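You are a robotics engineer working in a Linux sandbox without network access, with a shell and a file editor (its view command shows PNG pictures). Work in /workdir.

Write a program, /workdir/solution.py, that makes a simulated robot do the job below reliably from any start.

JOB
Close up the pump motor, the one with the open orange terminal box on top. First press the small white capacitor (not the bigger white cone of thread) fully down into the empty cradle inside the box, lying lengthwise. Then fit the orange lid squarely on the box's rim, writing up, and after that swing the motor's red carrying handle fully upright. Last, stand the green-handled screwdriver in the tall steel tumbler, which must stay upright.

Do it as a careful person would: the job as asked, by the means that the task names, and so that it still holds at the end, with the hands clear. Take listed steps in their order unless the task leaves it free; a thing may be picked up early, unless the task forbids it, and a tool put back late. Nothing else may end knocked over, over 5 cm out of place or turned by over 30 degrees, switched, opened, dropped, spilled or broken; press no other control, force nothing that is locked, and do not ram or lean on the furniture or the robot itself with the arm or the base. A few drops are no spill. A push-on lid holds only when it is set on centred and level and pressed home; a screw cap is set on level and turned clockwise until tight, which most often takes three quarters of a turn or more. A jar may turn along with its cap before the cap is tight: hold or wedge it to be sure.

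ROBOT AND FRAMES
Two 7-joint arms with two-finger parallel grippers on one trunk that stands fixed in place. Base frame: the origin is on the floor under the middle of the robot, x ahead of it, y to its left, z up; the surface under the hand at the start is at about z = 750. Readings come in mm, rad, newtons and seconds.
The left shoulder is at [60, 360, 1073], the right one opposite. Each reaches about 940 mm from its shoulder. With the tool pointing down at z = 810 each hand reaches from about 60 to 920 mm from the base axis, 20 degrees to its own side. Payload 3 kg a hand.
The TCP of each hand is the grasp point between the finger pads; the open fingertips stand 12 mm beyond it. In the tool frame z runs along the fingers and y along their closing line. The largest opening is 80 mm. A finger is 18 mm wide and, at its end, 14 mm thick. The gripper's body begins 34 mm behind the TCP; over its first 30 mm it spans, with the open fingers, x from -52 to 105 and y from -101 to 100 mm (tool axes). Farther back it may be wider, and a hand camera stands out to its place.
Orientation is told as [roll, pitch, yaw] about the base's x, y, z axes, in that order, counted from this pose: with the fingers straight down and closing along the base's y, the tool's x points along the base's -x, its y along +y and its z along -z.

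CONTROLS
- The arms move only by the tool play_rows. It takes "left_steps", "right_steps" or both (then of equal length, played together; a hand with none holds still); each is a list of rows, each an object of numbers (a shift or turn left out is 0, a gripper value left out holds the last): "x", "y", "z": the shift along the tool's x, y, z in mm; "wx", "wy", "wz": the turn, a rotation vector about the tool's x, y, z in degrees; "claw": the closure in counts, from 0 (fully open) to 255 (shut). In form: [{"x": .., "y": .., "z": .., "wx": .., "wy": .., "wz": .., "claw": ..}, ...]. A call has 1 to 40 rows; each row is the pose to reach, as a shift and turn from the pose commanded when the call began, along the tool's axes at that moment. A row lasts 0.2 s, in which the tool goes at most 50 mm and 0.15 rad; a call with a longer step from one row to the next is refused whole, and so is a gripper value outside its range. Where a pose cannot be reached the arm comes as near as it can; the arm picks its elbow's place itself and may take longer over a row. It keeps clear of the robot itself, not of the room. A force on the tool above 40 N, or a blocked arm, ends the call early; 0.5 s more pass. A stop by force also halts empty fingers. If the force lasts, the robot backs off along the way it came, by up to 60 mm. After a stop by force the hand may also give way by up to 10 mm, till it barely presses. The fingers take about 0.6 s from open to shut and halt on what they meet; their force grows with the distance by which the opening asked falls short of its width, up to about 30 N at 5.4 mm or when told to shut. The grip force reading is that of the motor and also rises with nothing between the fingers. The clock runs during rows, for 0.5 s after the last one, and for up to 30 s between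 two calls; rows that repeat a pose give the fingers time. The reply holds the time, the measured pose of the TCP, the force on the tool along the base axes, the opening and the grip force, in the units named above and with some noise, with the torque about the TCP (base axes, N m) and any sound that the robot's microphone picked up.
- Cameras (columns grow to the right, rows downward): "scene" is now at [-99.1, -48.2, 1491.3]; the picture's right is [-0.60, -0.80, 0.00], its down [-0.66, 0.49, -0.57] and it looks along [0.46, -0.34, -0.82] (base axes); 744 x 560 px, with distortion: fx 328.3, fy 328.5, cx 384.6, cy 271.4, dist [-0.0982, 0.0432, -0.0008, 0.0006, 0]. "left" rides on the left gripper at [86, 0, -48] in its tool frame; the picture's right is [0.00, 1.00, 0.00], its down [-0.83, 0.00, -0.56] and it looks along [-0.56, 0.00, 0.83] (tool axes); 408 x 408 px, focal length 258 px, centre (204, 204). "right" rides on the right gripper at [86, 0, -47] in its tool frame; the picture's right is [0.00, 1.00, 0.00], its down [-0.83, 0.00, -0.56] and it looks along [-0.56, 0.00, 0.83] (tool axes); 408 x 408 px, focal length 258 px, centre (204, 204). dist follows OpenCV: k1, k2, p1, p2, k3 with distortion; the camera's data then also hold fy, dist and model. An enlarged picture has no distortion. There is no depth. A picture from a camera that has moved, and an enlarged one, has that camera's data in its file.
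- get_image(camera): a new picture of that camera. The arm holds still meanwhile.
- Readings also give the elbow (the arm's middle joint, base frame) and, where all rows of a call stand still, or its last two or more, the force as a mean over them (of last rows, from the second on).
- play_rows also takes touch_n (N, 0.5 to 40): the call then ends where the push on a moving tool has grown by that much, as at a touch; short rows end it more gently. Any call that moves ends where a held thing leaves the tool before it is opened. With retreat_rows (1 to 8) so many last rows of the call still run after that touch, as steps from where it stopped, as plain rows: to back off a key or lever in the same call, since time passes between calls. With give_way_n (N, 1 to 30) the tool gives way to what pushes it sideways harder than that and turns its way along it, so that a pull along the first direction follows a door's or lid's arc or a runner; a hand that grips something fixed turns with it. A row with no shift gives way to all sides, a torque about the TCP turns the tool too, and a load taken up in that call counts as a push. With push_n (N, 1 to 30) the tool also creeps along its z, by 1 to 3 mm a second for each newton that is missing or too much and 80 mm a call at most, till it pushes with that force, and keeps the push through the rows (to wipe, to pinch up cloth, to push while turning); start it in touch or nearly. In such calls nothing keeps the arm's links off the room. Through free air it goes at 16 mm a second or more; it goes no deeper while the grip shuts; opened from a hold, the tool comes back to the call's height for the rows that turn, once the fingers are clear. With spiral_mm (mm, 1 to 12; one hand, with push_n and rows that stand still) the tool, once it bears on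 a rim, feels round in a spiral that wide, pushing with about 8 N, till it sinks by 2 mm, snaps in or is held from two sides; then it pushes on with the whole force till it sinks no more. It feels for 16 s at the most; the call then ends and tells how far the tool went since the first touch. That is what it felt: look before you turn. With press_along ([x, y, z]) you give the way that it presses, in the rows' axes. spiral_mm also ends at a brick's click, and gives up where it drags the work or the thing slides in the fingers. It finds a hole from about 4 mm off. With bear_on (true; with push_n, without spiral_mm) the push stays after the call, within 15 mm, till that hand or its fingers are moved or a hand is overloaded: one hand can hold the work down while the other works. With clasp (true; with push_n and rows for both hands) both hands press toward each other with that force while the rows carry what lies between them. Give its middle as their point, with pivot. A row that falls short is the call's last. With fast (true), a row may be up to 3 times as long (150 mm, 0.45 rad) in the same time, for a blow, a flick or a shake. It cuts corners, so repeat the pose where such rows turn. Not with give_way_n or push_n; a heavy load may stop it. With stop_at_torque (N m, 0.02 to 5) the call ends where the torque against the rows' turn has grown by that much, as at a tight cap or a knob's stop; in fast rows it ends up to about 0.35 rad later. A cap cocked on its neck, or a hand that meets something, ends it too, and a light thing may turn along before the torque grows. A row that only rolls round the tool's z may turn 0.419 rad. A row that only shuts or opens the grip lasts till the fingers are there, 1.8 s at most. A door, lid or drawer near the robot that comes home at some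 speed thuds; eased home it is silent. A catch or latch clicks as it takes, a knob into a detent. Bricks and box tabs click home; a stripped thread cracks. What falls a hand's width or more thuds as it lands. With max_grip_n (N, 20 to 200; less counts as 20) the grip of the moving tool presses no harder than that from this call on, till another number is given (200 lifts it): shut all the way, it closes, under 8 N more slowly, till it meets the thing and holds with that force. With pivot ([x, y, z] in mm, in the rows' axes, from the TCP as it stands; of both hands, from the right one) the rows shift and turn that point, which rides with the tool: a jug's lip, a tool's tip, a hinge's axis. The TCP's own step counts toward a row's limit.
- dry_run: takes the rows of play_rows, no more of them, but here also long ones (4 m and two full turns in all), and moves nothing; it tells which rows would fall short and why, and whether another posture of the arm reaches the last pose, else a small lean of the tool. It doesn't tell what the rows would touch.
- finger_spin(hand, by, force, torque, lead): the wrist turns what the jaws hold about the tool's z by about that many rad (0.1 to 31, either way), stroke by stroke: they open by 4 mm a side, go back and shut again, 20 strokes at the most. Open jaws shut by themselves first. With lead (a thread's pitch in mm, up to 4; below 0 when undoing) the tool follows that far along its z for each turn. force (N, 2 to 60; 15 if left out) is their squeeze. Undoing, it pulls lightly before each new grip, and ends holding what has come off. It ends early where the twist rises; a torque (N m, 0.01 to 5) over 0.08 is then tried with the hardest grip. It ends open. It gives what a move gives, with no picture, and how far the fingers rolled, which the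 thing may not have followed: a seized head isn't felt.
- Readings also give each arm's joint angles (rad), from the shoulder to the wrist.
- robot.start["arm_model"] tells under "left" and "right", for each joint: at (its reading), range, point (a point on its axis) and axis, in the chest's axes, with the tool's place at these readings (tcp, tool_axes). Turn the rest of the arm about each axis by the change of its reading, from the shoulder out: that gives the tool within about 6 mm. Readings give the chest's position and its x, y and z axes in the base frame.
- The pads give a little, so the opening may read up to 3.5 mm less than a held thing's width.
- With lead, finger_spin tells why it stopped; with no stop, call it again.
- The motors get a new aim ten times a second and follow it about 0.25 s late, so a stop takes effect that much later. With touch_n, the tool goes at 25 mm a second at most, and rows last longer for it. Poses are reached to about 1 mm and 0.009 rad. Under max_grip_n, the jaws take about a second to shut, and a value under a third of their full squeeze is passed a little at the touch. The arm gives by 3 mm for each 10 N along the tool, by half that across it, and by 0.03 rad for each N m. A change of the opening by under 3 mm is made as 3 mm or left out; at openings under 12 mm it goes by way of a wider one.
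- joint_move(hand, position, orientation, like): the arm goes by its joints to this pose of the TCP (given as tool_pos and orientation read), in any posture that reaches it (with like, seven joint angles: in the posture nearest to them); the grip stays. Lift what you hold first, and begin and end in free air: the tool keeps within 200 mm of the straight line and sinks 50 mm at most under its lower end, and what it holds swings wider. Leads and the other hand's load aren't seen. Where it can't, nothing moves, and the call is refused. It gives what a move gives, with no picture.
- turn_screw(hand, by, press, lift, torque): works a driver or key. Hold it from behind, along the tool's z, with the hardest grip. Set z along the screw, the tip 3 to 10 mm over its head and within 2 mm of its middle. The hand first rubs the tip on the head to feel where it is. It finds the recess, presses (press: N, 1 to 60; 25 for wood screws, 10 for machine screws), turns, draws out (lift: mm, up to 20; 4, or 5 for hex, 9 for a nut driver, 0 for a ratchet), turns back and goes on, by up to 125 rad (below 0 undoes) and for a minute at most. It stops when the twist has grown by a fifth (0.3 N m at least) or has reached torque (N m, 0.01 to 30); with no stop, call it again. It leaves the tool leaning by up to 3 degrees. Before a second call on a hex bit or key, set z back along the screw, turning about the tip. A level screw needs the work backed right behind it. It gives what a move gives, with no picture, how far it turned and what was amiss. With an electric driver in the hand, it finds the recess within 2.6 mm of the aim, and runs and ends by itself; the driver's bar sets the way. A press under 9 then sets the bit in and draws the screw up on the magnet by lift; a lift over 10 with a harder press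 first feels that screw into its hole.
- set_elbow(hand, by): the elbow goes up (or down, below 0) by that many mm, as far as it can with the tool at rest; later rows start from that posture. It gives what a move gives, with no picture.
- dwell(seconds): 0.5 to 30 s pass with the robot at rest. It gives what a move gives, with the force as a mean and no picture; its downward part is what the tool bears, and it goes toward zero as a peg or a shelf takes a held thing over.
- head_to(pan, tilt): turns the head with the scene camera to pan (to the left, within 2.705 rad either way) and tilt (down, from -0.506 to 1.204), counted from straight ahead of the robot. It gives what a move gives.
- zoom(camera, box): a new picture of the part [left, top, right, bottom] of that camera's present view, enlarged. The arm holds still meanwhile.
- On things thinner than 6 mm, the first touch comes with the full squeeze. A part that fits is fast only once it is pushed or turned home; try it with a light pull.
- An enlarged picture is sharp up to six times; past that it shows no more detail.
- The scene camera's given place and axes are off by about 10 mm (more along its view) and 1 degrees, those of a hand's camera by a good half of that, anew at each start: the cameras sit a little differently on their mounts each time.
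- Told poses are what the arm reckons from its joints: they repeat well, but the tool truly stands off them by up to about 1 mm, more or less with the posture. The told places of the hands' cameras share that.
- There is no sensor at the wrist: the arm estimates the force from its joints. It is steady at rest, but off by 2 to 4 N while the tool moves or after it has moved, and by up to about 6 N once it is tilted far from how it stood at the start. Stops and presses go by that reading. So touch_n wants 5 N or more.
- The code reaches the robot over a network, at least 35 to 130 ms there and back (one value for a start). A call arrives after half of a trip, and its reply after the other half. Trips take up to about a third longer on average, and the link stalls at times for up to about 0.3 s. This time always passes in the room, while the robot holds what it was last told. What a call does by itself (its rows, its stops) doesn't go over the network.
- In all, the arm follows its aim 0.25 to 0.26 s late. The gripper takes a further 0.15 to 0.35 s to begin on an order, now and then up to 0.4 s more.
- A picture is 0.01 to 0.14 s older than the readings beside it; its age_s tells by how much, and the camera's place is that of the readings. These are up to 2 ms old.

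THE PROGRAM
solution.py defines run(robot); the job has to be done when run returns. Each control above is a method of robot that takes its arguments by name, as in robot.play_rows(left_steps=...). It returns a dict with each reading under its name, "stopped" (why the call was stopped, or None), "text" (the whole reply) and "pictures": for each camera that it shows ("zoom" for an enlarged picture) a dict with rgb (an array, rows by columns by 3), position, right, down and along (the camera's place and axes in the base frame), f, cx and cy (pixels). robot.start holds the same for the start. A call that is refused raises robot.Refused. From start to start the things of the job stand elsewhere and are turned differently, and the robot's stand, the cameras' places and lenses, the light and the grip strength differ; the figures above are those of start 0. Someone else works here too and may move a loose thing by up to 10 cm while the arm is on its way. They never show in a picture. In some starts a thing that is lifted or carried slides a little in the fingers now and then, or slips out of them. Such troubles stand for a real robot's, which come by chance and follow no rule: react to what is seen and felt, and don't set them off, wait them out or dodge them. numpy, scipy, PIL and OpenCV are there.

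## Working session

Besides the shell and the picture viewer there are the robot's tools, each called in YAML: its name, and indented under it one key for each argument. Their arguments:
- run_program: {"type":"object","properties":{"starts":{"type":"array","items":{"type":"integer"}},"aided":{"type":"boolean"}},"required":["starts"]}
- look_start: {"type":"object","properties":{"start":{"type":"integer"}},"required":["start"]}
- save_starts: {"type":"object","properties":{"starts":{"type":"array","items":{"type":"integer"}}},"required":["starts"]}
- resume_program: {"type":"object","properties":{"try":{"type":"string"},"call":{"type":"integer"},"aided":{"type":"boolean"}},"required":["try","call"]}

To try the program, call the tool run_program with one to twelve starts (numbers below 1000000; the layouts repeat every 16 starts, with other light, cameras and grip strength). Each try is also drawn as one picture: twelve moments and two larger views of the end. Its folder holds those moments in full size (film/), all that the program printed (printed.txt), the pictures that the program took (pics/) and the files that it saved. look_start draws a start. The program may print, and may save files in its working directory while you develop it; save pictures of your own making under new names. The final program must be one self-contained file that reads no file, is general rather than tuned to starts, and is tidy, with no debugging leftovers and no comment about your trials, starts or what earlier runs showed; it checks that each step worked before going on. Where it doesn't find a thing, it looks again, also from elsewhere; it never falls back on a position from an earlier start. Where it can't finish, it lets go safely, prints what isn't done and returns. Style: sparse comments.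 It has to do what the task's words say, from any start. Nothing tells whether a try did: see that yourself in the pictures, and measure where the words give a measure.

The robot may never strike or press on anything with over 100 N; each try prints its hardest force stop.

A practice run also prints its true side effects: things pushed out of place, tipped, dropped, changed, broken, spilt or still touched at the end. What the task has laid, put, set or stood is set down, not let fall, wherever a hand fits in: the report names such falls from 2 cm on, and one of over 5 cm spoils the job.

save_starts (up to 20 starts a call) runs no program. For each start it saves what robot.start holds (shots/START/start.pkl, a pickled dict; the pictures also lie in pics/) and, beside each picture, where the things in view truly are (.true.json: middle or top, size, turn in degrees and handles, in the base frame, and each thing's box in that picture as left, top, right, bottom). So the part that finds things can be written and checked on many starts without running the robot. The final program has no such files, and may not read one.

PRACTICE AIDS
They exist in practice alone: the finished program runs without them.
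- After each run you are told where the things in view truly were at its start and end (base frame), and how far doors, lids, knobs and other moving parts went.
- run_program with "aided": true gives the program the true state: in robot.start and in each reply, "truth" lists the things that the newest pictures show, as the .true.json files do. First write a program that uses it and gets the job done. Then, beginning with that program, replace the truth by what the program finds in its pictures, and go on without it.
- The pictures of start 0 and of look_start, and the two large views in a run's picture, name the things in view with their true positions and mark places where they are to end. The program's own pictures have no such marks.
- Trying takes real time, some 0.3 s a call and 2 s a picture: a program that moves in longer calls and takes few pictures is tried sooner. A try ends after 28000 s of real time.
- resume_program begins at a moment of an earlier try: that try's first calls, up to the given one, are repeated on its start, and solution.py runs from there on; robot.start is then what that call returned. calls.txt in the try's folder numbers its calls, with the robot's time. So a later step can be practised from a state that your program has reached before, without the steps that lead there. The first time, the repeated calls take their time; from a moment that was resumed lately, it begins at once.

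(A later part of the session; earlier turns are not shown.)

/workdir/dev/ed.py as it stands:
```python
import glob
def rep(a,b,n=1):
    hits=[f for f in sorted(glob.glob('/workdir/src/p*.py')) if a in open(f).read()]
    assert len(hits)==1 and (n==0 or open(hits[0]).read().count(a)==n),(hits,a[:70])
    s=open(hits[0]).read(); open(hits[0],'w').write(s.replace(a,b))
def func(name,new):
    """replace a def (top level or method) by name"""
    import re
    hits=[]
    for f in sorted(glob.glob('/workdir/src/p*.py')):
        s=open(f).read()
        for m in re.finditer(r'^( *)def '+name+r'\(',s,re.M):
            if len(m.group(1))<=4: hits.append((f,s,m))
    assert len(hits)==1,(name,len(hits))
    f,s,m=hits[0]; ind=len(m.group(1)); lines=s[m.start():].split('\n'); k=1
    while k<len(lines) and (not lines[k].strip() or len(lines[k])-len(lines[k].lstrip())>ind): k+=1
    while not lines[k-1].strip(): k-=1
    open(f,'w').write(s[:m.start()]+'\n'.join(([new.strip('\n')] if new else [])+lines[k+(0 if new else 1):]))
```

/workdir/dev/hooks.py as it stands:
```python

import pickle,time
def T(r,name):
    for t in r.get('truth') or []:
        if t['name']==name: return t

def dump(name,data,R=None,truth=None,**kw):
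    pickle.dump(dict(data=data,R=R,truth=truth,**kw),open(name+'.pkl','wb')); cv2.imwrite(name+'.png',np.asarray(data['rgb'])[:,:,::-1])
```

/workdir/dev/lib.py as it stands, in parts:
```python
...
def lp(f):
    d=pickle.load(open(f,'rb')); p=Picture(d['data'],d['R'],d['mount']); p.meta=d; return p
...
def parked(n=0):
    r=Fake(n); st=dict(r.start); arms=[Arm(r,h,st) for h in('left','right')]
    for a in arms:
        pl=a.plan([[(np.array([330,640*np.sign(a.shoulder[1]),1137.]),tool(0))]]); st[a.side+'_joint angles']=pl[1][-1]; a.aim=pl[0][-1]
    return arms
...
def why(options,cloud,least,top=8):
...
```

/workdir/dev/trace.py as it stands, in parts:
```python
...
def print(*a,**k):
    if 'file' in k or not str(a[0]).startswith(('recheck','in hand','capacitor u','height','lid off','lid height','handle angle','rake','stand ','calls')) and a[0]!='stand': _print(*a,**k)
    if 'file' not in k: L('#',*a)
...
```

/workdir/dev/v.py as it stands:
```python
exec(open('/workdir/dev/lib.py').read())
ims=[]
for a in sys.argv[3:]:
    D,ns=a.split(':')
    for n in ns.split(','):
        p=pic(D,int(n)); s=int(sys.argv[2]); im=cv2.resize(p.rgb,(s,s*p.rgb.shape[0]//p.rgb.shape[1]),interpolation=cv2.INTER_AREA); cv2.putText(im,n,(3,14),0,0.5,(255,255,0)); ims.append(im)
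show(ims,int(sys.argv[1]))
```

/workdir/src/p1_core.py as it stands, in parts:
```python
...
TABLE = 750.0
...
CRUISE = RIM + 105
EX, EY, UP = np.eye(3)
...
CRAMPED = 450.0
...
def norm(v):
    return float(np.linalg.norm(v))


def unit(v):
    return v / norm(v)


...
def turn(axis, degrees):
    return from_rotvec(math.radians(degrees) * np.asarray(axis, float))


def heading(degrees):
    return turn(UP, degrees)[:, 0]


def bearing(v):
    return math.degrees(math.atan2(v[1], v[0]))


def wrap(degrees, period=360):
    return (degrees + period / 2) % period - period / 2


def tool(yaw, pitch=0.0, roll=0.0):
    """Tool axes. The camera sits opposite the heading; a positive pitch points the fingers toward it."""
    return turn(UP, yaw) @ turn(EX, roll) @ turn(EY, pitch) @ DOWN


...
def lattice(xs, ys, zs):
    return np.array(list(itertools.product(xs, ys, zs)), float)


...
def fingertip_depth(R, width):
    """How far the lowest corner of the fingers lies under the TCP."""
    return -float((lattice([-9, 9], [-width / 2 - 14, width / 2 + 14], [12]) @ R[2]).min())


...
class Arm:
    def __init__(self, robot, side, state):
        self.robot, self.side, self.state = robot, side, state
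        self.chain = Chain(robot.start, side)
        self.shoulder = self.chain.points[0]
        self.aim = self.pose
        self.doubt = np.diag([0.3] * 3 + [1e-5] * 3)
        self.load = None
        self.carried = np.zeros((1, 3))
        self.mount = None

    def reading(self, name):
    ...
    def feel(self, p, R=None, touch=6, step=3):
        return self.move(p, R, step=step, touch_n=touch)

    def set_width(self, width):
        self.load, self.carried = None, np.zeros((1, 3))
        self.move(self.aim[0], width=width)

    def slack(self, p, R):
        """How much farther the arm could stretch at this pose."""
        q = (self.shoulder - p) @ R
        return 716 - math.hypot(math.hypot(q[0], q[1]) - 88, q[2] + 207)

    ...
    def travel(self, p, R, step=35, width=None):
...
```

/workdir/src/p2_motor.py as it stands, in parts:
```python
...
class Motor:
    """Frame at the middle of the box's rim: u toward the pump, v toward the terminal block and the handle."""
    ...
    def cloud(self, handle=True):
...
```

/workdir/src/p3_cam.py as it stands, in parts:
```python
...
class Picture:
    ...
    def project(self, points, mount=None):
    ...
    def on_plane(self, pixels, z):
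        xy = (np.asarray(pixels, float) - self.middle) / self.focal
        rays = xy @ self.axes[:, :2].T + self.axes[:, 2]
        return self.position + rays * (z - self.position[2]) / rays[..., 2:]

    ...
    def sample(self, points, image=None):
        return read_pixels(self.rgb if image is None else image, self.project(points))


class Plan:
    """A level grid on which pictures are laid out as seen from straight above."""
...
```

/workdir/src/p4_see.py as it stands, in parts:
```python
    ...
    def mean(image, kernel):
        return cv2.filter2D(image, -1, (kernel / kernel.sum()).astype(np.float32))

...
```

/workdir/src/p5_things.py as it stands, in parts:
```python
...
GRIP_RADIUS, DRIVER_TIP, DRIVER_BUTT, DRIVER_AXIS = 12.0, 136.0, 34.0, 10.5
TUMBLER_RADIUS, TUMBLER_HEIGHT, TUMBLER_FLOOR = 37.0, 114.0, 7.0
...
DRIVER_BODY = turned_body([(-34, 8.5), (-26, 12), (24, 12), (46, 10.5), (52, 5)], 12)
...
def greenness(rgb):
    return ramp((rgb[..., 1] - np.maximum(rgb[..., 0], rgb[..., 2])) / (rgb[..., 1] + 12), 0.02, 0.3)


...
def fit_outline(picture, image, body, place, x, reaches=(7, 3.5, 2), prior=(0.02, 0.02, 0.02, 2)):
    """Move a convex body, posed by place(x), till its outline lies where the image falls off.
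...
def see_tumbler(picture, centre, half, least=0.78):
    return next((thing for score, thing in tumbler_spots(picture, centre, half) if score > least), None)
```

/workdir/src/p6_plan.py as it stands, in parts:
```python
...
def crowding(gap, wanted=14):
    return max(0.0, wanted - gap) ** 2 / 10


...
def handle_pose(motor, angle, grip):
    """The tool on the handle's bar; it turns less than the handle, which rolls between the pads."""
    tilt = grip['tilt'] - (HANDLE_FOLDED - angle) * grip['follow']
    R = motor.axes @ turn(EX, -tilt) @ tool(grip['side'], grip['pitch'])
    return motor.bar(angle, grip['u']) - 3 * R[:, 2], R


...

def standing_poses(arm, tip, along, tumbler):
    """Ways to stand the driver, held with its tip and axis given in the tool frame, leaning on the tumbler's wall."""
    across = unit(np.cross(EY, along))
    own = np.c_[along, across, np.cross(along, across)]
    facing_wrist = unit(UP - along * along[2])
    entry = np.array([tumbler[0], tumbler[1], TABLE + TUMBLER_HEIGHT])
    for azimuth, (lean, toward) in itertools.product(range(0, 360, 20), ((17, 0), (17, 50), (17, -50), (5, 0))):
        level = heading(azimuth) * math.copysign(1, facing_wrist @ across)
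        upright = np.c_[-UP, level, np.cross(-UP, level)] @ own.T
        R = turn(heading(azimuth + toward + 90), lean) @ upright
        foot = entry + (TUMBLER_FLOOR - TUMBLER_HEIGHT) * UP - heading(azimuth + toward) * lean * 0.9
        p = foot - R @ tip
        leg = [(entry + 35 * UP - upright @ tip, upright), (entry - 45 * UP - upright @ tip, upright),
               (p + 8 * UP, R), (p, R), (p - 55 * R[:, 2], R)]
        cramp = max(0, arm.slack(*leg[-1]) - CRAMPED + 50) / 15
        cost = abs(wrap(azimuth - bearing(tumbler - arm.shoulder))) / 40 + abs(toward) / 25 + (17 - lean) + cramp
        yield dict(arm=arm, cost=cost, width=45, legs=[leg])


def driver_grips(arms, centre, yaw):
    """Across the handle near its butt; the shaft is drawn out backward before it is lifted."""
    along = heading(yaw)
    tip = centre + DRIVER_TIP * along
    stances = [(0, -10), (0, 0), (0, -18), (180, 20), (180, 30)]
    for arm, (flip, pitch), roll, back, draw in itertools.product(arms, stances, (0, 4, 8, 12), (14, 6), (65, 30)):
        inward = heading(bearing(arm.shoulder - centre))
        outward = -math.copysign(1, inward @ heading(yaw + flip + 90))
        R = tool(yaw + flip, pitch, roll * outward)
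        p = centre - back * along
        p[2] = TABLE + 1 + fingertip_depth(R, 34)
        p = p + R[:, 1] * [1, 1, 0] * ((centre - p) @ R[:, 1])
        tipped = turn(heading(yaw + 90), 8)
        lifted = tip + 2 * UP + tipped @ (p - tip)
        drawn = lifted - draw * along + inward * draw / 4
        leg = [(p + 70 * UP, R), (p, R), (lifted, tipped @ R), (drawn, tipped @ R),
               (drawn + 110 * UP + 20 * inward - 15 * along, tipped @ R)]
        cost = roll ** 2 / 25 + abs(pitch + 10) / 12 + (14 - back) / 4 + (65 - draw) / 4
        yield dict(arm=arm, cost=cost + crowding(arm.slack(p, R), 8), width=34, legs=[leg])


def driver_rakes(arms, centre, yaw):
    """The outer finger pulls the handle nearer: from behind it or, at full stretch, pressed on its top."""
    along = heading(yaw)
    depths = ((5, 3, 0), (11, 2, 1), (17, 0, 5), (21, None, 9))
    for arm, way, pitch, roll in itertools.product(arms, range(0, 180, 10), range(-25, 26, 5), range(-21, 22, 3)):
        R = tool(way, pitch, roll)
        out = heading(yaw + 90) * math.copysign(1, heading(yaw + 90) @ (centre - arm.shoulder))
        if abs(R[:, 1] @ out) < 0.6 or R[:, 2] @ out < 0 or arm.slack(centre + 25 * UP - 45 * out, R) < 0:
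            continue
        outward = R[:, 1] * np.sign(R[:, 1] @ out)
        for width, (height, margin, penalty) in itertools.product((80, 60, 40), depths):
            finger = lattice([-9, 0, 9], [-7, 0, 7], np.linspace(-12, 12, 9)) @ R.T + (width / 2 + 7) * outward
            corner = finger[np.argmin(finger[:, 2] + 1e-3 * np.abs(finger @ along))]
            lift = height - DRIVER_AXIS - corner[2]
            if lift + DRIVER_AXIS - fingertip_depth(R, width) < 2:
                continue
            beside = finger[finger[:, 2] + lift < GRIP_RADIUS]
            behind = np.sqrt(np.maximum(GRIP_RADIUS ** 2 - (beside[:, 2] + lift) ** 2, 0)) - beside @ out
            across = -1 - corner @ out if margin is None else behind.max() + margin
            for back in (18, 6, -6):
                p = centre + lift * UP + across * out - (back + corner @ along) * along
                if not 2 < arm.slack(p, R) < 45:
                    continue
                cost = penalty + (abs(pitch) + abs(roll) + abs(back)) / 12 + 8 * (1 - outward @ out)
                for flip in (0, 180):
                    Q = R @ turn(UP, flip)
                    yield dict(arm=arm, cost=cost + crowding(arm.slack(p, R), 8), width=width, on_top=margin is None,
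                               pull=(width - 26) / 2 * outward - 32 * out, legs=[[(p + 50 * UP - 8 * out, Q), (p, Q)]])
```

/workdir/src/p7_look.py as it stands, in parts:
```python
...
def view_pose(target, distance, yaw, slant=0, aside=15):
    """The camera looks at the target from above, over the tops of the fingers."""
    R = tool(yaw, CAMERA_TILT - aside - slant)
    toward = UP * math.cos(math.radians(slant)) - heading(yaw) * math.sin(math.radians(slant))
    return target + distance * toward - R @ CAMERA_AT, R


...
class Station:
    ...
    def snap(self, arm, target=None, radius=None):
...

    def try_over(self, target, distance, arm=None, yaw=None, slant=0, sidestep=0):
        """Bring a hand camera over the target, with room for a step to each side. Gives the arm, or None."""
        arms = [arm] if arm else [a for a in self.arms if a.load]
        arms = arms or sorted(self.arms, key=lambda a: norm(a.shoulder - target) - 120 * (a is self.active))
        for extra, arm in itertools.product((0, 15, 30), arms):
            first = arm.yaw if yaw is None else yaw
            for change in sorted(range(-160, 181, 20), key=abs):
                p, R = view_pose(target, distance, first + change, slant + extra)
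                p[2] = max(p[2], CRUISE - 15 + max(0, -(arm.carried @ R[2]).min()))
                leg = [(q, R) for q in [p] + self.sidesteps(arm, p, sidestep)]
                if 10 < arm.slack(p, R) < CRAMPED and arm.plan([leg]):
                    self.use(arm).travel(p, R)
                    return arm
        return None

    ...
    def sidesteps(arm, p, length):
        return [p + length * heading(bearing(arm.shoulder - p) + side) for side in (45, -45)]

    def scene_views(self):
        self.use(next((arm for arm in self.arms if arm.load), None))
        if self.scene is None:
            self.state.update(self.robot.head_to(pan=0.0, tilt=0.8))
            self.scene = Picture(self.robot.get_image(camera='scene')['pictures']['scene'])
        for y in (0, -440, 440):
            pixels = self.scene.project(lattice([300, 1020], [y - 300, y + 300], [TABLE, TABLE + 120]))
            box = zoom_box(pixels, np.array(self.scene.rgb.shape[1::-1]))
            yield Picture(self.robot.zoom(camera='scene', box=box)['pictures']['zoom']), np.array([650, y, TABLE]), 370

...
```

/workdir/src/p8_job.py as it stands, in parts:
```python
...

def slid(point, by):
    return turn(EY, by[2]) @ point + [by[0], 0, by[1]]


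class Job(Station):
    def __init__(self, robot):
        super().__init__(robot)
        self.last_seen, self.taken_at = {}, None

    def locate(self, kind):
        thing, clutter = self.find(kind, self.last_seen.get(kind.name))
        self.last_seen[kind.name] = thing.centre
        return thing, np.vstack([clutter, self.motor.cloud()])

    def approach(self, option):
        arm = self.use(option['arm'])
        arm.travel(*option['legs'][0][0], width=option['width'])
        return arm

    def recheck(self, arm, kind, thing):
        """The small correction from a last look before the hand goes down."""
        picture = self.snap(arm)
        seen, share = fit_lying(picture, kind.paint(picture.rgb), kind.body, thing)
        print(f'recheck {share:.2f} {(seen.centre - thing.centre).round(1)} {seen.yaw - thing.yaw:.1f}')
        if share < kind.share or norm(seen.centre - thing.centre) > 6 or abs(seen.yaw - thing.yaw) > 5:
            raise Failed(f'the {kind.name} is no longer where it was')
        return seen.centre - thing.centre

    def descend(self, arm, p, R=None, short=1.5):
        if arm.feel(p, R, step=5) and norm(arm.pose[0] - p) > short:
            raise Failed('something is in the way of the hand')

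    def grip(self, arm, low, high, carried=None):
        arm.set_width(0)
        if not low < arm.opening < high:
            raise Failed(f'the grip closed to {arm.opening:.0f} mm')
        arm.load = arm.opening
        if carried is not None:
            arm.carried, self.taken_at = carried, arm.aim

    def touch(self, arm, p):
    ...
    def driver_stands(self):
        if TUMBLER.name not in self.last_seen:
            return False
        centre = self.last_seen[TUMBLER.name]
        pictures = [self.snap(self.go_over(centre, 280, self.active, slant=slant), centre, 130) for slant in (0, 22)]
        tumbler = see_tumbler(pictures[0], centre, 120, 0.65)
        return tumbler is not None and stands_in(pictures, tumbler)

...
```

```bash
cd /workdir; cat > dev/t.py <<'E'
exec(open('/workdir/dev/lib.py').read())
arms=parked(11)
def hg(arms,motor):
    for arm, side, pitch, tilt, u in itertools.product(arms, (0, 180), (0, 15, 30, 38,45, 55, -15, -30,-38,-45,-55),(44,48, 52, 58, 66), (26, 31, 18,-28)):
        grip = dict(side=side, pitch=pitch, tilt=tilt, u=u, follow=0.6)
        swing = [handle_pose(motor, angle, grip) for angle in np.linspace(motor.handle, 0, 6)]
        p, R = swing[0]
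        yield dict(grip, arm=arm, cost=abs(pitch) / 12 + abs(tilt - 52) / 10 + (u < 0) * 5 + crowding(arm.slack(p, R), 15),width=18, legs=[[(p - 55 * R[:, 2], R)] + swing])
for L,c,a in (('L2',(529,21),1),('L8',(529,-79),0),('L11',(579,-129),0)):
    mo=Motor([*c,902],-79.2); mo.lid_on=True
    print(L); why(hg([arms[a]],mo),mo.cloud(False),6,14)
E
python dev/t.py;  python dev/v.py 2 660 019_start43:4,5,6,7
```

```text
L2
{'slack': 334} 106 56
r c6.7 gap11 slack31 yaw-117 [-0.67  0.71 -0.23] [611.   3. 856.] noIK {'side': 0, 'pitch': 55, 'tilt': 66, 'u': 31}
r c7.0 gap11 slack31 yaw-117 [-0.67  0.71 -0.23] [610.   7. 856.] noIK {'side': 0, 'pitch': 55, 'tilt': 66, 'u': 26}
r c7.3 gap9 slack47 yaw-111 [-0.63  0.71 -0.3 ] [611.   2. 857.] noIK {'side': 0, 'pitch': 55, 'tilt': 58, 'u': 31}
r c7.5 gap8 slack13 yaw-92 [-0.68  0.38 -0.62] [610.   8. 858.] (1052, 166) {'side': 0, 'pitch': 30, 'tilt': 44, 'u': 26}
r c7.5 gap8 slack13 yaw88 [-0.68  0.38 -0.62] [610.   8. 858.] (1047, 166) {'side': 180, 'pitch': -30, 'tilt': 44, 'u': 26}
r c7.5 gap8 slack14 yaw-92 [-0.68  0.38 -0.62] [611.   4. 858.] (1052, 168) {'side': 0, 'pitch': 30, 'tilt': 44, 'u': 31}
r c7.5 gap8 slack14 yaw88 [-0.68  0.38 -0.62] [611.   4. 858.] (1048, 168) {'side': 180, 'pitch': -30, 'tilt': 44, 'u': 31}
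r c7.6 gap8 slack14 yaw75 [-0.72  0.58 -0.37] [611.   3. 857.] (1052, 165) {'side': 180, 'pitch': -45, 'tilt': 58, 'u': 31}
r c7.6 gap8 slack14 yaw-105 [-0.72  0.58 -0.37] [611.   3. 857.] noIK {'side': 0, 'pitch': 45, 'tilt': 58, 'u': 31}
r c7.8 gap7 slack0 yaw-93 [-0.73  0.37 -0.58] [611.   4. 857.] noIK {'side': 0, 'pitch': 30, 'tilt': 48, 'u': 31}
r c7.8 gap7 slack0 yaw87 [-0.73  0.37 -0.58] [611.   4. 857.] (1053, 170) {'side': 180, 'pitch': -30, 'tilt': 48, 'u': 31}
r c8.1 gap9 slack47 yaw-111 [-0.63  0.71 -0.3 ] [610.   7. 857.] noIK {'side': 0, 'pitch': 55, 'tilt': 58, 'u': 26}
r c8.2 gap8 slack34 yaw-95 [-0.65  0.5  -0.57] [610.   8. 857.] (1049, 161) {'side': 0, 'pitch': 38, 'tilt': 44, 'u': 26}
r c8.2 gap8 slack34 yaw85 [-0.65  0.5  -0.57] [610.   8. 857.] (1049, 161) {'side': 180, 'pitch': -38, 'tilt': 44, 'u': 26}
L8
{'slack': 268} 172 84
l c4.5 gap11 slack7 yaw-59 [-0.68 -0.64 -0.35] [610. -89. 857.] (1066, 162) {'side': 0, 'pitch': -30, 'tilt': 66, 'u': 26}
l c4.5 gap11 slack7 yaw121 [-0.68 -0.64 -0.35] [610. -89. 857.] noIK {'side': 180, 'pitch': 30, 'tilt': 66, 'u': 26}
l c5.0 gap11 slack4 yaw-59 [-0.68 -0.64 -0.35] [611. -93. 857.] (1065, 162) {'side': 0, 'pitch': -30, 'tilt': 66, 'u': 31}
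l c5.0 gap11 slack4 yaw121 [-0.68 -0.64 -0.35] [611. -93. 857.] noIK {'side': 180, 'pitch': 30, 'tilt': 66, 'u': 31}
l c5.3 gap11 slack38 yaw126 [-0.59 -0.74 -0.32] [610. -93. 857.] noIK {'side': 180, 'pitch': 38, 'tilt': 66, 'u': 31}
l c5.4 gap9 slack23 yaw-62 [-0.63 -0.63 -0.46] [611. -93. 857.] (1054, 160) {'side': 0, 'pitch': -30, 'tilt': 58, 'u': 31}
l c5.4 gap9 slack23 yaw118 [-0.63 -0.63 -0.46] [611. -93. 857.] noIK {'side': 180, 'pitch': 30, 'tilt': 58, 'u': 31}
l c5.5 gap9 slack25 yaw-62 [-0.63 -0.63 -0.46] [610. -89. 857.] (1055, 161) {'side': 0, 'pitch': -30, 'tilt': 58, 'u': 26}
l c5.5 gap9 slack25 yaw118 [-0.63 -0.63 -0.46] [610. -89. 857.] noIK {'side': 180, 'pitch': 30, 'tilt': 58, 'u': 26}
l c5.9 gap10 slack40 yaw126 [-0.59 -0.74 -0.32] [609. -88. 857.] noIK {'side': 180, 'pitch': 38, 'tilt': 66, 'u': 26}
l c6.1 gap8 slack38 yaw116 [-0.58 -0.62 -0.53] [610. -94. 857.] noIK {'side': 180, 'pitch': 30, 'tilt': 52, 'u': 31}
l c6.1 gap8 slack38 yaw-64 [-0.58 -0.62 -0.53] [610. -94. 857.] (1044, 157) {'side': 0, 'pitch': -30, 'tilt': 52, 'u': 31}
l c6.1 gap9 slack55 yaw122 [-0.54 -0.73 -0.42] [610. -93. 857.] noIK {'side': 180, 'pitch': 38, 'tilt': 58, 'u': 31}
l c6.6 gap10 slack67 yaw131 [-0.5  -0.82 -0.29] [610. -93. 857.] noIK {'side': 180, 'pitch': 45, 'tilt': 66, 'u': 31}
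L11
{'slack': 324} 116 42
l c8.1 gap10 slack6 yaw131 [-0.5  -0.82 -0.29] [ 659. -138.  857.] noIK {'side': 180, 'pitch': 45, 'tilt': 66, 'u': 26}
l c8.4 gap8 slack11 yaw131 [-0.5  -0.82 -0.29] [ 658. -130.  857.] noIK {'side': 180, 'pitch': 45, 'tilt': 66, 'u': 18}
l c9.2 gap7 slack18 yaw127 [-0.46 -0.81 -0.37] [ 660. -143.  857.] noIK {'side': 180, 'pitch': 45, 'tilt': 58, 'u': 31}
l c9.5 gap7 slack25 yaw127 [-0.46 -0.81 -0.37] [ 658. -130.  857.] noIK {'side': 180, 'pitch': 45, 'tilt': 58, 'u': 18}
l c9.7 gap7 slack21 yaw127 [-0.46 -0.81 -0.37] [ 659. -138.  857.] noIK {'side': 180, 'pitch': 45, 'tilt': 58, 'u': 26}
l c10.2 gap11 slack4 yaw-54 [-0.59 -0.74 -0.32] [649. -85. 857.] (1049, 170) {'side': 0, 'pitch': -38, 'tilt': 66, 'u': -28}
l c10.2 gap11 slack4 yaw126 [-0.59 -0.74 -0.32] [649. -85. 857.] noIK {'side': 180, 'pitch': 38, 'tilt': 66, 'u': -28}
l c10.4 gap10 slack4 yaw131 [-0.5  -0.82 -0.29] [ 660. -143.  857.] noIK {'side': 180, 'pitch': 45, 'tilt': 66, 'u': 31}
l c10.8 gap9 slack20 yaw122 [-0.54 -0.73 -0.42] [649. -85. 857.] noIK {'side': 180, 'pitch': 38, 'tilt': 58, 'u': -28}
l c10.8 gap9 slack20 yaw-58 [-0.54 -0.73 -0.42] [649. -85. 857.] (1040, 168) {'side': 0, 'pitch': -38, 'tilt': 58, 'u': -28}
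l c11.3 gap11 slack33 yaw131 [-0.5  -0.82 -0.29] [649. -85. 857.] noIK {'side': 180, 'pitch': 45, 'tilt': 66, 'u': -28}
l c11.3 gap11 slack33 yaw-49 [-0.5  -0.82 -0.29] [649. -85. 857.] noIK {'side': 0, 'pitch': -45, 'tilt': 66, 'u': -28}
l c11.5 gap8 slack4 yaw-64 [-0.58 -0.62 -0.53] [649. -86. 857.] (1044, 171) {'side': 0, 'pitch': -30, 'tilt': 52, 'u': -28}
l c11.5 gap8 slack4 yaw116 [-0.58 -0.62 -0.53] [649. -86. 857.] noIK {'side': 180, 'pitch': 30, 'tilt': 52, 'u': -28}
```

View /workdir/pics/v.png

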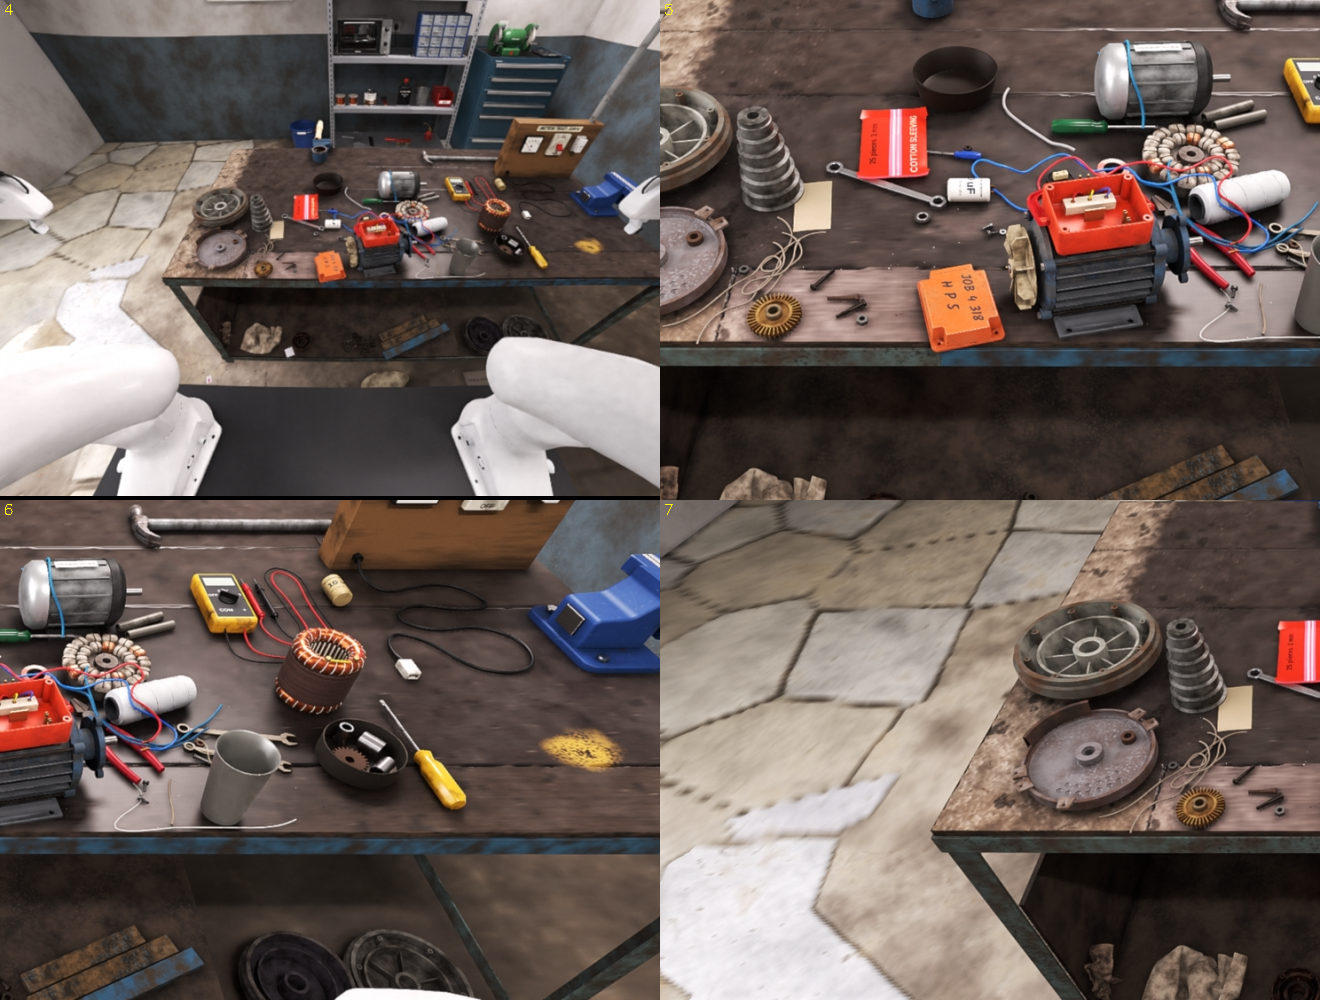

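```bash
cd /workdir; cp solution.py dev/sol_019.py; printf 'def run(robot):\n    pass\n' > solution.py
```

```text
(no output)
```

resume_program:
  try: "019_start40"
  call: 213
  aided: true

```text
start 40: the program ran to its end; ended at 353 s after 0 calls; force stops 0; side effects: grey wire was pushed out of place; green driver is still touched; grey wire is still touched; picture: runs/020_start40/film.png
truly, at the start (base frame, mm): new capacitor middle [700.0, 68.0, 766.0], turned -90.0 degrees; capacitor cradle top [515.0, -82.0, 869.0], turned -79.0 degrees; terminal box lid middle [502.0, 69.0, 763.0], turned -176.0 degrees; terminal box rim top [529.0, -79.0, 902.0], turned -79.0 degrees; carrying handle middle [586.0, -68.0, 862.0], turned to -110.0 degrees (shut -110.0, open 0.0); green screwdriver middle [850.0, -139.0, 760.0], turned -90.0 degrees; steel tumbler middle [486.0, -416.0, 807.0], turned -84.0 degrees; motor fan middle [516.0, -10.0, 812.0], turned to 0.0 degrees (shut 0.0, open 360.0); black motor cable middle [595.0, -44.0, 809.0]; shaft seal middle [656.0, 133.0, 753.0], turned -90.0 degrees; lid screw middle [628.0, 39.0, 753.0], turned 62.0 degrees; lid screw middle [639.0, 46.0, 753.0], turned -118.0 degrees; pump motor middle [533.0, -97.0, 826.0], turned -79.0 degrees; rusty casing bolt middle [514.0, 223.0, 753.0], turned 90.0 degrees; casing bolt middle [496.0, 211.0, 753.0], turned 124.0 degrees; ring spanner middle [723.0, 191.0, 754.0], turned 65.0 degrees
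truly, at the end (base frame, mm): new capacitor middle [515.0, -84.0, 886.0], turned -80.0 degrees; capacitor cradle top [515.0, -82.0, 869.0], turned -79.0 degrees; terminal box lid middle [529.0, -78.0, 912.0], turned 101.0 degrees; terminal box rim top [529.0, -79.0, 902.0], turned -79.0 degrees; carrying handle middle [529.0, -79.0, 945.0], turned to -0.0 degrees (shut -110.0, open 0.0); green screwdriver middle [482.0, -423.0, 838.0], turned -123.0 degrees; steel tumbler middle [486.0, -416.0, 807.0], turned -84.0 degrees; grey cable middle [519.0, -428.0, 984.0]; combination spanner middle [578.0, -404.0, 754.0], turned -107.0 degrees; long tie bolt middle [564.0, -368.0, 753.0], turned -126.0 degrees; white thread middle [467.0, -303.0, 751.0]; thick cotton string middle [499.0, -292.0, 752.0]; rusty 12 mm nut middle [606.0, -359.0, 753.0], turned -21.0 degrees; combination spanner middle [623.0, -416.0, 754.0], turned -98.0 degrees; 18 mm steel washer middle [626.0, -370.0, 751.0], turned -90.0 degrees; lid screw middle [524.0, -262.0, 753.0], turned -68.0 degrees
truly, parts that move: carrying handle turns from -110 (shut) to 0 (open) degrees: -110 at the start, -110 to -0 on the way, -0 at the end; motor fan turns from 0 (shut) to 360 (open) degrees: 0 at the start, 0 to 0 on the way, -0 at the end; pliers handle turns from 0 (shut) to 30 (open) degrees: -0 at the start, -0 to -0 on the way, -0 at the end; cooler motor shaft turns from 0 (shut) to 360 (open) degrees: -0 at the start, -0 to -0 on the way, -0 at the end
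```

```bash
cd /workdir; cp dev/sol_019.py solution.py
```

```text
(no output)
```

```bash
cd /workdir/dev; cp -r ../src ../dev/src_019; cat > e.py <<'E'
from ed import *
# ---- arm
rep("""        self.load = None
        self.carried = np.zeros((1, 3))
        self.mount = None
""","""        self.berth = np.array([330, math.copysign(640, self.shoulder[1]), CRUISE + 130])
        self.load, self.carried, self.taken_at = None, np.zeros((1, 3)), None
        self.mount = None
""")
rep("""                self.load = None
                raise Dropped""","""                self.load, self.carried = None, np.zeros((1, 3))
                raise Dropped""")
func('park','''
    def park(self, p):
        if norm(self.aim[0] - p) < 10:
            return
        if self.plan([[(p, tool(0))]]):
            self.travel(p, tool(0), step=35 if self.load else 45)
            return
        self.feel([*self.aim[0][:2], p[2]], touch=20, step=5)
        self.state.update(self.robot.joint_move(hand=self.side, position=p.tolist(), orientation=[0, 0, 0],
                                                like=list(self.robot.start[f'{self.side}_joint angles'])))
        self.aim = self.pose
''')
func('use','''
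    def other(self, arm):
        return self.arms[1 - self.arms.index(arm)]

    def park(self, arm):
        """Out of the way; with a load, over the bench."""
        if arm.load:
            arm.park(self.motor.centre + [40, math.copysign(560, arm.shoulder[1]), 165])
        else:
            arm.park(arm.berth)

    def use(self, arm):
        for other in self.arms:
            if other is not arm:
                self.park(other)
        self.active = arm
        return arm
''')
func('try_over','''
    def watch(self, arm, target, radius):
        """A view from the side, by a parked hand."""
        arm.travel(arm.berth, tool(bearing(target - arm.berth), 35))
        return self.snap(arm, target, radius)

    def try_over(self, target, distance, arm=None, yaw=None, slant=0, sidestep=0, beside=0):
        """Bring a hand camera over the target, with room for a step to each side. Gives the arm, or None."""
        arms = [arm] if arm else [a for a in self.arms if not a.load]
        arms.sort(key=lambda a: norm(a.shoulder - target) - 120 * (a is self.active))
        for extra, arm in itertools.product((0, 15, 30), arms):
            first = arm.yaw if yaw is None else yaw
            for change in sorted(range(-160, 181, 20), key=abs):
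                p, R = view_pose(target, distance, first + change, slant + extra)
                p = p + beside * R[:, 1]
                p[2] = max(p[2], CRUISE - 15 + max(0, -(arm.carried @ R[2]).min()))
                leg = [(q, R) for q in [p] + self.sidesteps(arm, p, sidestep)]
                if 10 < arm.slack(p, R) < CRAMPED and arm.plan([leg]):
                    self.use(arm).travel(p, R)
                    return arm
        return None
''')
rep("        self.use(next((arm for arm in self.arms if arm.load), None))\n","        self.use(None)\n")
# ---- plans
func('standing_poses','''
def standing_poses(arm, tip, along, tumbler, watcher):
    """Ways to stand the driver, whose tip and axis are given in the tool frame.

    It leans on one finger, which lowers it onto the rim as the hand opens.
    """
    across = unit(np.cross(EY, along))
    own = np.c_[along, across, np.cross(along, across)]
    entry = np.array([tumbler[0], tumbler[1], TABLE + TUMBLER_HEIGHT])
    for azimuth, side in itertools.product(range(0, 360, 15), (90, -90)):
        level = heading(azimuth) * math.copysign(1, across[2])
        upright = np.c_[-UP, level, np.cross(-UP, level)] @ own.T
        R = turn(heading(azimuth + side + 90), 18) @ upright
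        p = entry + (TUMBLER_FLOOR - TUMBLER_HEIGHT) * UP - 17 * heading(azimuth + side) - R @ tip
        leg = [(entry + 35 * UP - upright @ tip, upright), (entry - 45 * UP - upright @ tip, upright),
               (p + 8 * UP, R), (p, R), (p - 55 * R[:, 2], R)]
        cramp = max(0, arm.slack(*leg[-1]) - CRAMPED + 50) / 15
        screened = max(0, abs(abs(wrap(azimuth - bearing(watcher - entry))) - 75) - 25) / 2
        cost = abs(wrap(azimuth - bearing(tumbler - arm.shoulder))) / 40 + cramp + screened
        yield dict(arm=arm, cost=cost, width=60, legs=[leg])
''')
rep('''    """Across the handle near its butt; the shaft is drawn out backward before it is lifted."""''',
'''    """Across the handle near its butt, above any wires; the shaft is drawn out backward before it is lifted."""''')
rep("        p[2] = TABLE + 1 + fingertip_depth(R, 34)\n","        p[2] = TABLE + max(1 + fingertip_depth(R, 34), 6.5 - 12 * R[2, 2])\n")
rep("    depths = ((5, 3, 0), (11, 2, 1), (17, 0, 5), (21, None, 9))","    depths = ((7, 3, 0), (12, 2, 1), (17, 0, 5), (21, None, 9))")
rep("fingertip_depth(R, width) < 2:","fingertip_depth(R, width) < 6:")
# ---- seeing
func('stands_in','''
def slid(point, by):
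    """A point of a held thing, in the tool frame, after it has slid along x and z and turned about y."""
    return turn(EY, by[2]) @ point + [by[0], 0, by[1]]


def see_held_driver(picture, pose, origin, axes):
    """How the driver has slid between the pads, from a side view; or None."""
    green, (p, R) = greenness(picture.rgb), pose
    xs = np.arange(-30, 48, 4)
    inside = lattice(xs, [0], [-6, 0, 6])
    outside = np.vstack([lattice(xs, [0], [-18, 18]), lattice([-44, -40, 58, 62], [0], [-6, -3, 0, 3, 6])])

    def place(by):
        return p + R @ slid(origin, by), R @ turn(EY, by[2]) @ axes

    def score(by):
        middle, own = place(by)
        return (picture.sample(middle + inside @ own.T, green).mean()
                - picture.sample(middle + outside @ own.T, green).mean() - norm(by) / 1000)

    rough = max(lattice(range(-20, 21, 5), range(-12, 13, 4), range(-60, 61, 6)), key=score)
    by, share = fit_outline(picture, green, DRIVER_BODY, place, rough, prior=(0.05, 0.05, 0.05, 2))
    print(f'in hand {rough} {score(rough):.2f} {by.round(1)} share {share:.2f}')
    return by if share > 0.3 and score(by) > 0.3 else None


def stands_in(pictures, tumbler):
    """Whether the green in a view from above has the outline of a standing driver, and a second view agrees."""
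    foot = np.array([*tumbler.centre[:2], TABLE + TUMBLER_FLOOR])
    above, slanted = pictures
    plan = Plan(tumbler.centre, 90, 1.0)
    seen, green = above.sample(plan.points, greenness(above.rgb)) > 0.5, greenness(slanted.rgb)
    best = 0
    for way, lean, off in itertools.product(range(0, 360, 10), (14, 18, 22, 26), (5, 14, 23)):
        axes = turn(heading(way + 90), lean) @ turn(EY, 90)
        tip = foot - off * heading(way)
        if slanted.sample(tip - np.arange(135, 165, 4)[:, None] * axes[:, 0], green).mean() < 0.6:
            continue
        corners = above.on_plane(above.project(tip + (DRIVER_BODY - DRIVER_TIP * EX) @ axes.T), plan.centre[2])
        hull = cv2.convexHull(np.round((corners - plan.centre)[:, :2] + plan.count).astype(np.int32))
        outline = cv2.fillConvexPoly(np.zeros(seen.shape, np.uint8), hull, 1) > 0
        best = max(best, (outline & seen).sum() / (outline | seen).sum())
    print(f'stand overlap {best:.2f}')
    return best > 0.55
''')
rep('''def slid(point, by):
    return turn(EY, by[2]) @ point + [by[0], 0, by[1]]


class Job''','class Job')
E
python e.py; cat > t.py <<'E'
exec(open('/workdir/dev/lib.py').read())
for d in sorted(glob.glob('/workdir/runs/01[679]*')):
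    fs=[f for f in sorted(glob.glob(d+'/p[0-9]*.pkl')) if 'listcomp' in f or 'driver_stands' in f]
    if len(fs)<2: continue
    for k in range(0,len(fs)-1,2):
        ps=[lp(f) for f in fs[k:k+2]]; t=T(ps[0].meta,'steel tumbler'); s=T(ps[0].meta,'green screwdriver')
        if not t: continue
        tum=see_tumbler(ps[0],np.array([*t['centre'][:2],864.]),120,0.65)
        print(d[14:],t['centre'],t['tilt'],s and s['centre'],end=' ')
        print(tum and stands_in(ps,tum))
E
python t.py | paste - - | cut -c1-150
```

```text
016_start1 [486.0, -245.0, 808.0] 3 [492.0, -254.0, 833.0] stand overlap 0.90	True
016_start11 [535.0, -405.0, 807.0] 0 [545.0, -406.0, 832.0] stand overlap 0.82	True
016_start2 [511.0, -286.0, 807.0] 0 [515.0, -294.0, 832.0] stand overlap 0.89	True
016_start7 [438.0, -561.0, 808.0] 2 [446.0, -567.0, 832.0] stand overlap 0.87	True
017_start19 [461.0, -435.0, 807.0] 0 [460.0, -445.0, 832.0] stand overlap 0.92	True
017_start20 [411.0, -486.0, 807.0] 0 [409.0, -476.0, 832.0] stand overlap 0.87	True
017_start21 [511.0, -185.0, 807.0] 0 [514.0, -194.0, 832.0] stand overlap 0.82	True
017_start25 [511.0, -185.0, 807.0] 0 [513.0, -194.0, 832.0] stand overlap 0.81	True
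017_start26 [461.0, -435.0, 807.0] 0 [459.0, -444.0, 832.0] stand overlap 0.79	True
017_start28 [430.0, -401.0, 807.0] 0 [430.0, -392.0, 832.0] stand overlap 0.91	True
017_start29 [409.0, -494.0, 807.0] 0 [411.0, -485.0, 832.0] stand overlap 0.81	True
017_start30 [511.0, -285.0, 807.0] 0 [516.0, -293.0, 832.0] stand overlap 0.81	True
017_start31 [461.0, -435.0, 807.0] 0 [460.0, -444.0, 833.0] stand overlap 0.85	True
019_start32 [388.0, -498.0, 807.0] 0 [385.0, -507.0, 832.0] stand overlap 0.90	True
019_start33 [586.0, -213.0, 788.0] 85 [626.0, -232.0, 769.0] None	019_start33 [586.0, -213.0, 788.0] 85 [626.0, -232.0, 769.0] None
019_start33 [586.0, -213.0, 788.0] 85 [626.0, -232.0, 769.0] None	019_start33 [586.0, -213.0, 788.0] 85 [626.0, -232.0, 769.0] None
019_start33 [586.0, -213.0, 788.0] 85 [626.0, -232.0, 769.0] None	019_start34 [511.0, -286.0, 807.0] 0 [784.0, 14.0, 762.0] stand overlap 0.00
False	019_start34 [510.0, -285.0, 807.0] 0 [517.0, -292.0, 832.0] stand overlap 0.80
True	019_start38 [511.0, -188.0, 807.0] 0 [491.0, -159.0, 867.0] stand overlap 0.53
False	019_start40 [-243.0, -308.0, 32.0] 84 [-177.0, -256.0, 10.0] None
019_start40 [-243.0, -308.0, 32.0] 84 [-177.0, -256.0, 10.0] None	019_start40 [-243.0, -308.0, 32.0] 84 [-177.0, -256.0, 10.0] None
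019_start40 [-243.0, -308.0, 32.0] 84 [-177.0, -256.0, 10.0] None	019_start40 [-243.0, -308.0, 32.0] 84 [-177.0, -256.0, 10.0] None
019_start40 [-243.0, -308.0, 32.0] 84 [-177.0, -256.0, 10.0] None	019_start43 [535.0, -405.0, 807.0] 0 [809.0, -267.0, 760.0] stand overlap 0.00
False	019_start43 [535.0, -405.0, 807.0] 0 [810.0, -262.0, 760.0] stand overlap 0.00
False	019_start43 [535.0, -405.0, 807.0] 0 [810.0, -262.0, 760.0] stand overlap 0.00
False	019_start43 [535.0, -405.0, 807.0] 0 [810.0, -262.0, 760.0] stand overlap 0.00
False	019_start43 [535.0, -405.0, 807.0] 0 [810.0, -262.0, 760.0] stand overlap 0.00
False	019_start44 [431.0, -395.0, 807.0] 0 [767.0, -148.0, 759.0] stand overlap 0.00
False	019_start44 [432.0, -398.0, 807.0] 0 [721.0, -79.0, 760.0] stand overlap 0.00
False	019_start44 [502.0, -479.0, 786.0] 79 [596.0, -513.0, 764.0] None
019_start44 [502.0, -479.0, 786.0] 79 [596.0, -513.0, 764.0] None	019_start44 [502.0, -479.0, 786.0] 79 [596.0, -513.0, 764.0] None
019_start44 [502.0, -479.0, 786.0] 79 [596.0, -513.0, 764.0] None	019_start45 [411.0, -486.0, 807.0] 0 [415.0, -477.0, 832.0] stand overlap 0.89
True	019_start46 [511.0, -285.0, 807.0] 0 [833.0, -46.0, 761.0] stand overlap 0.00
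False	019_start46 [511.0, -285.0, 807.0] 0 [810.0, 26.0, 764.0] stand overlap 0.00
False	019_start46 [507.0, -284.0, 807.0] 0 [514.0, -291.0, 833.0] stand overlap 0.79
True	
```

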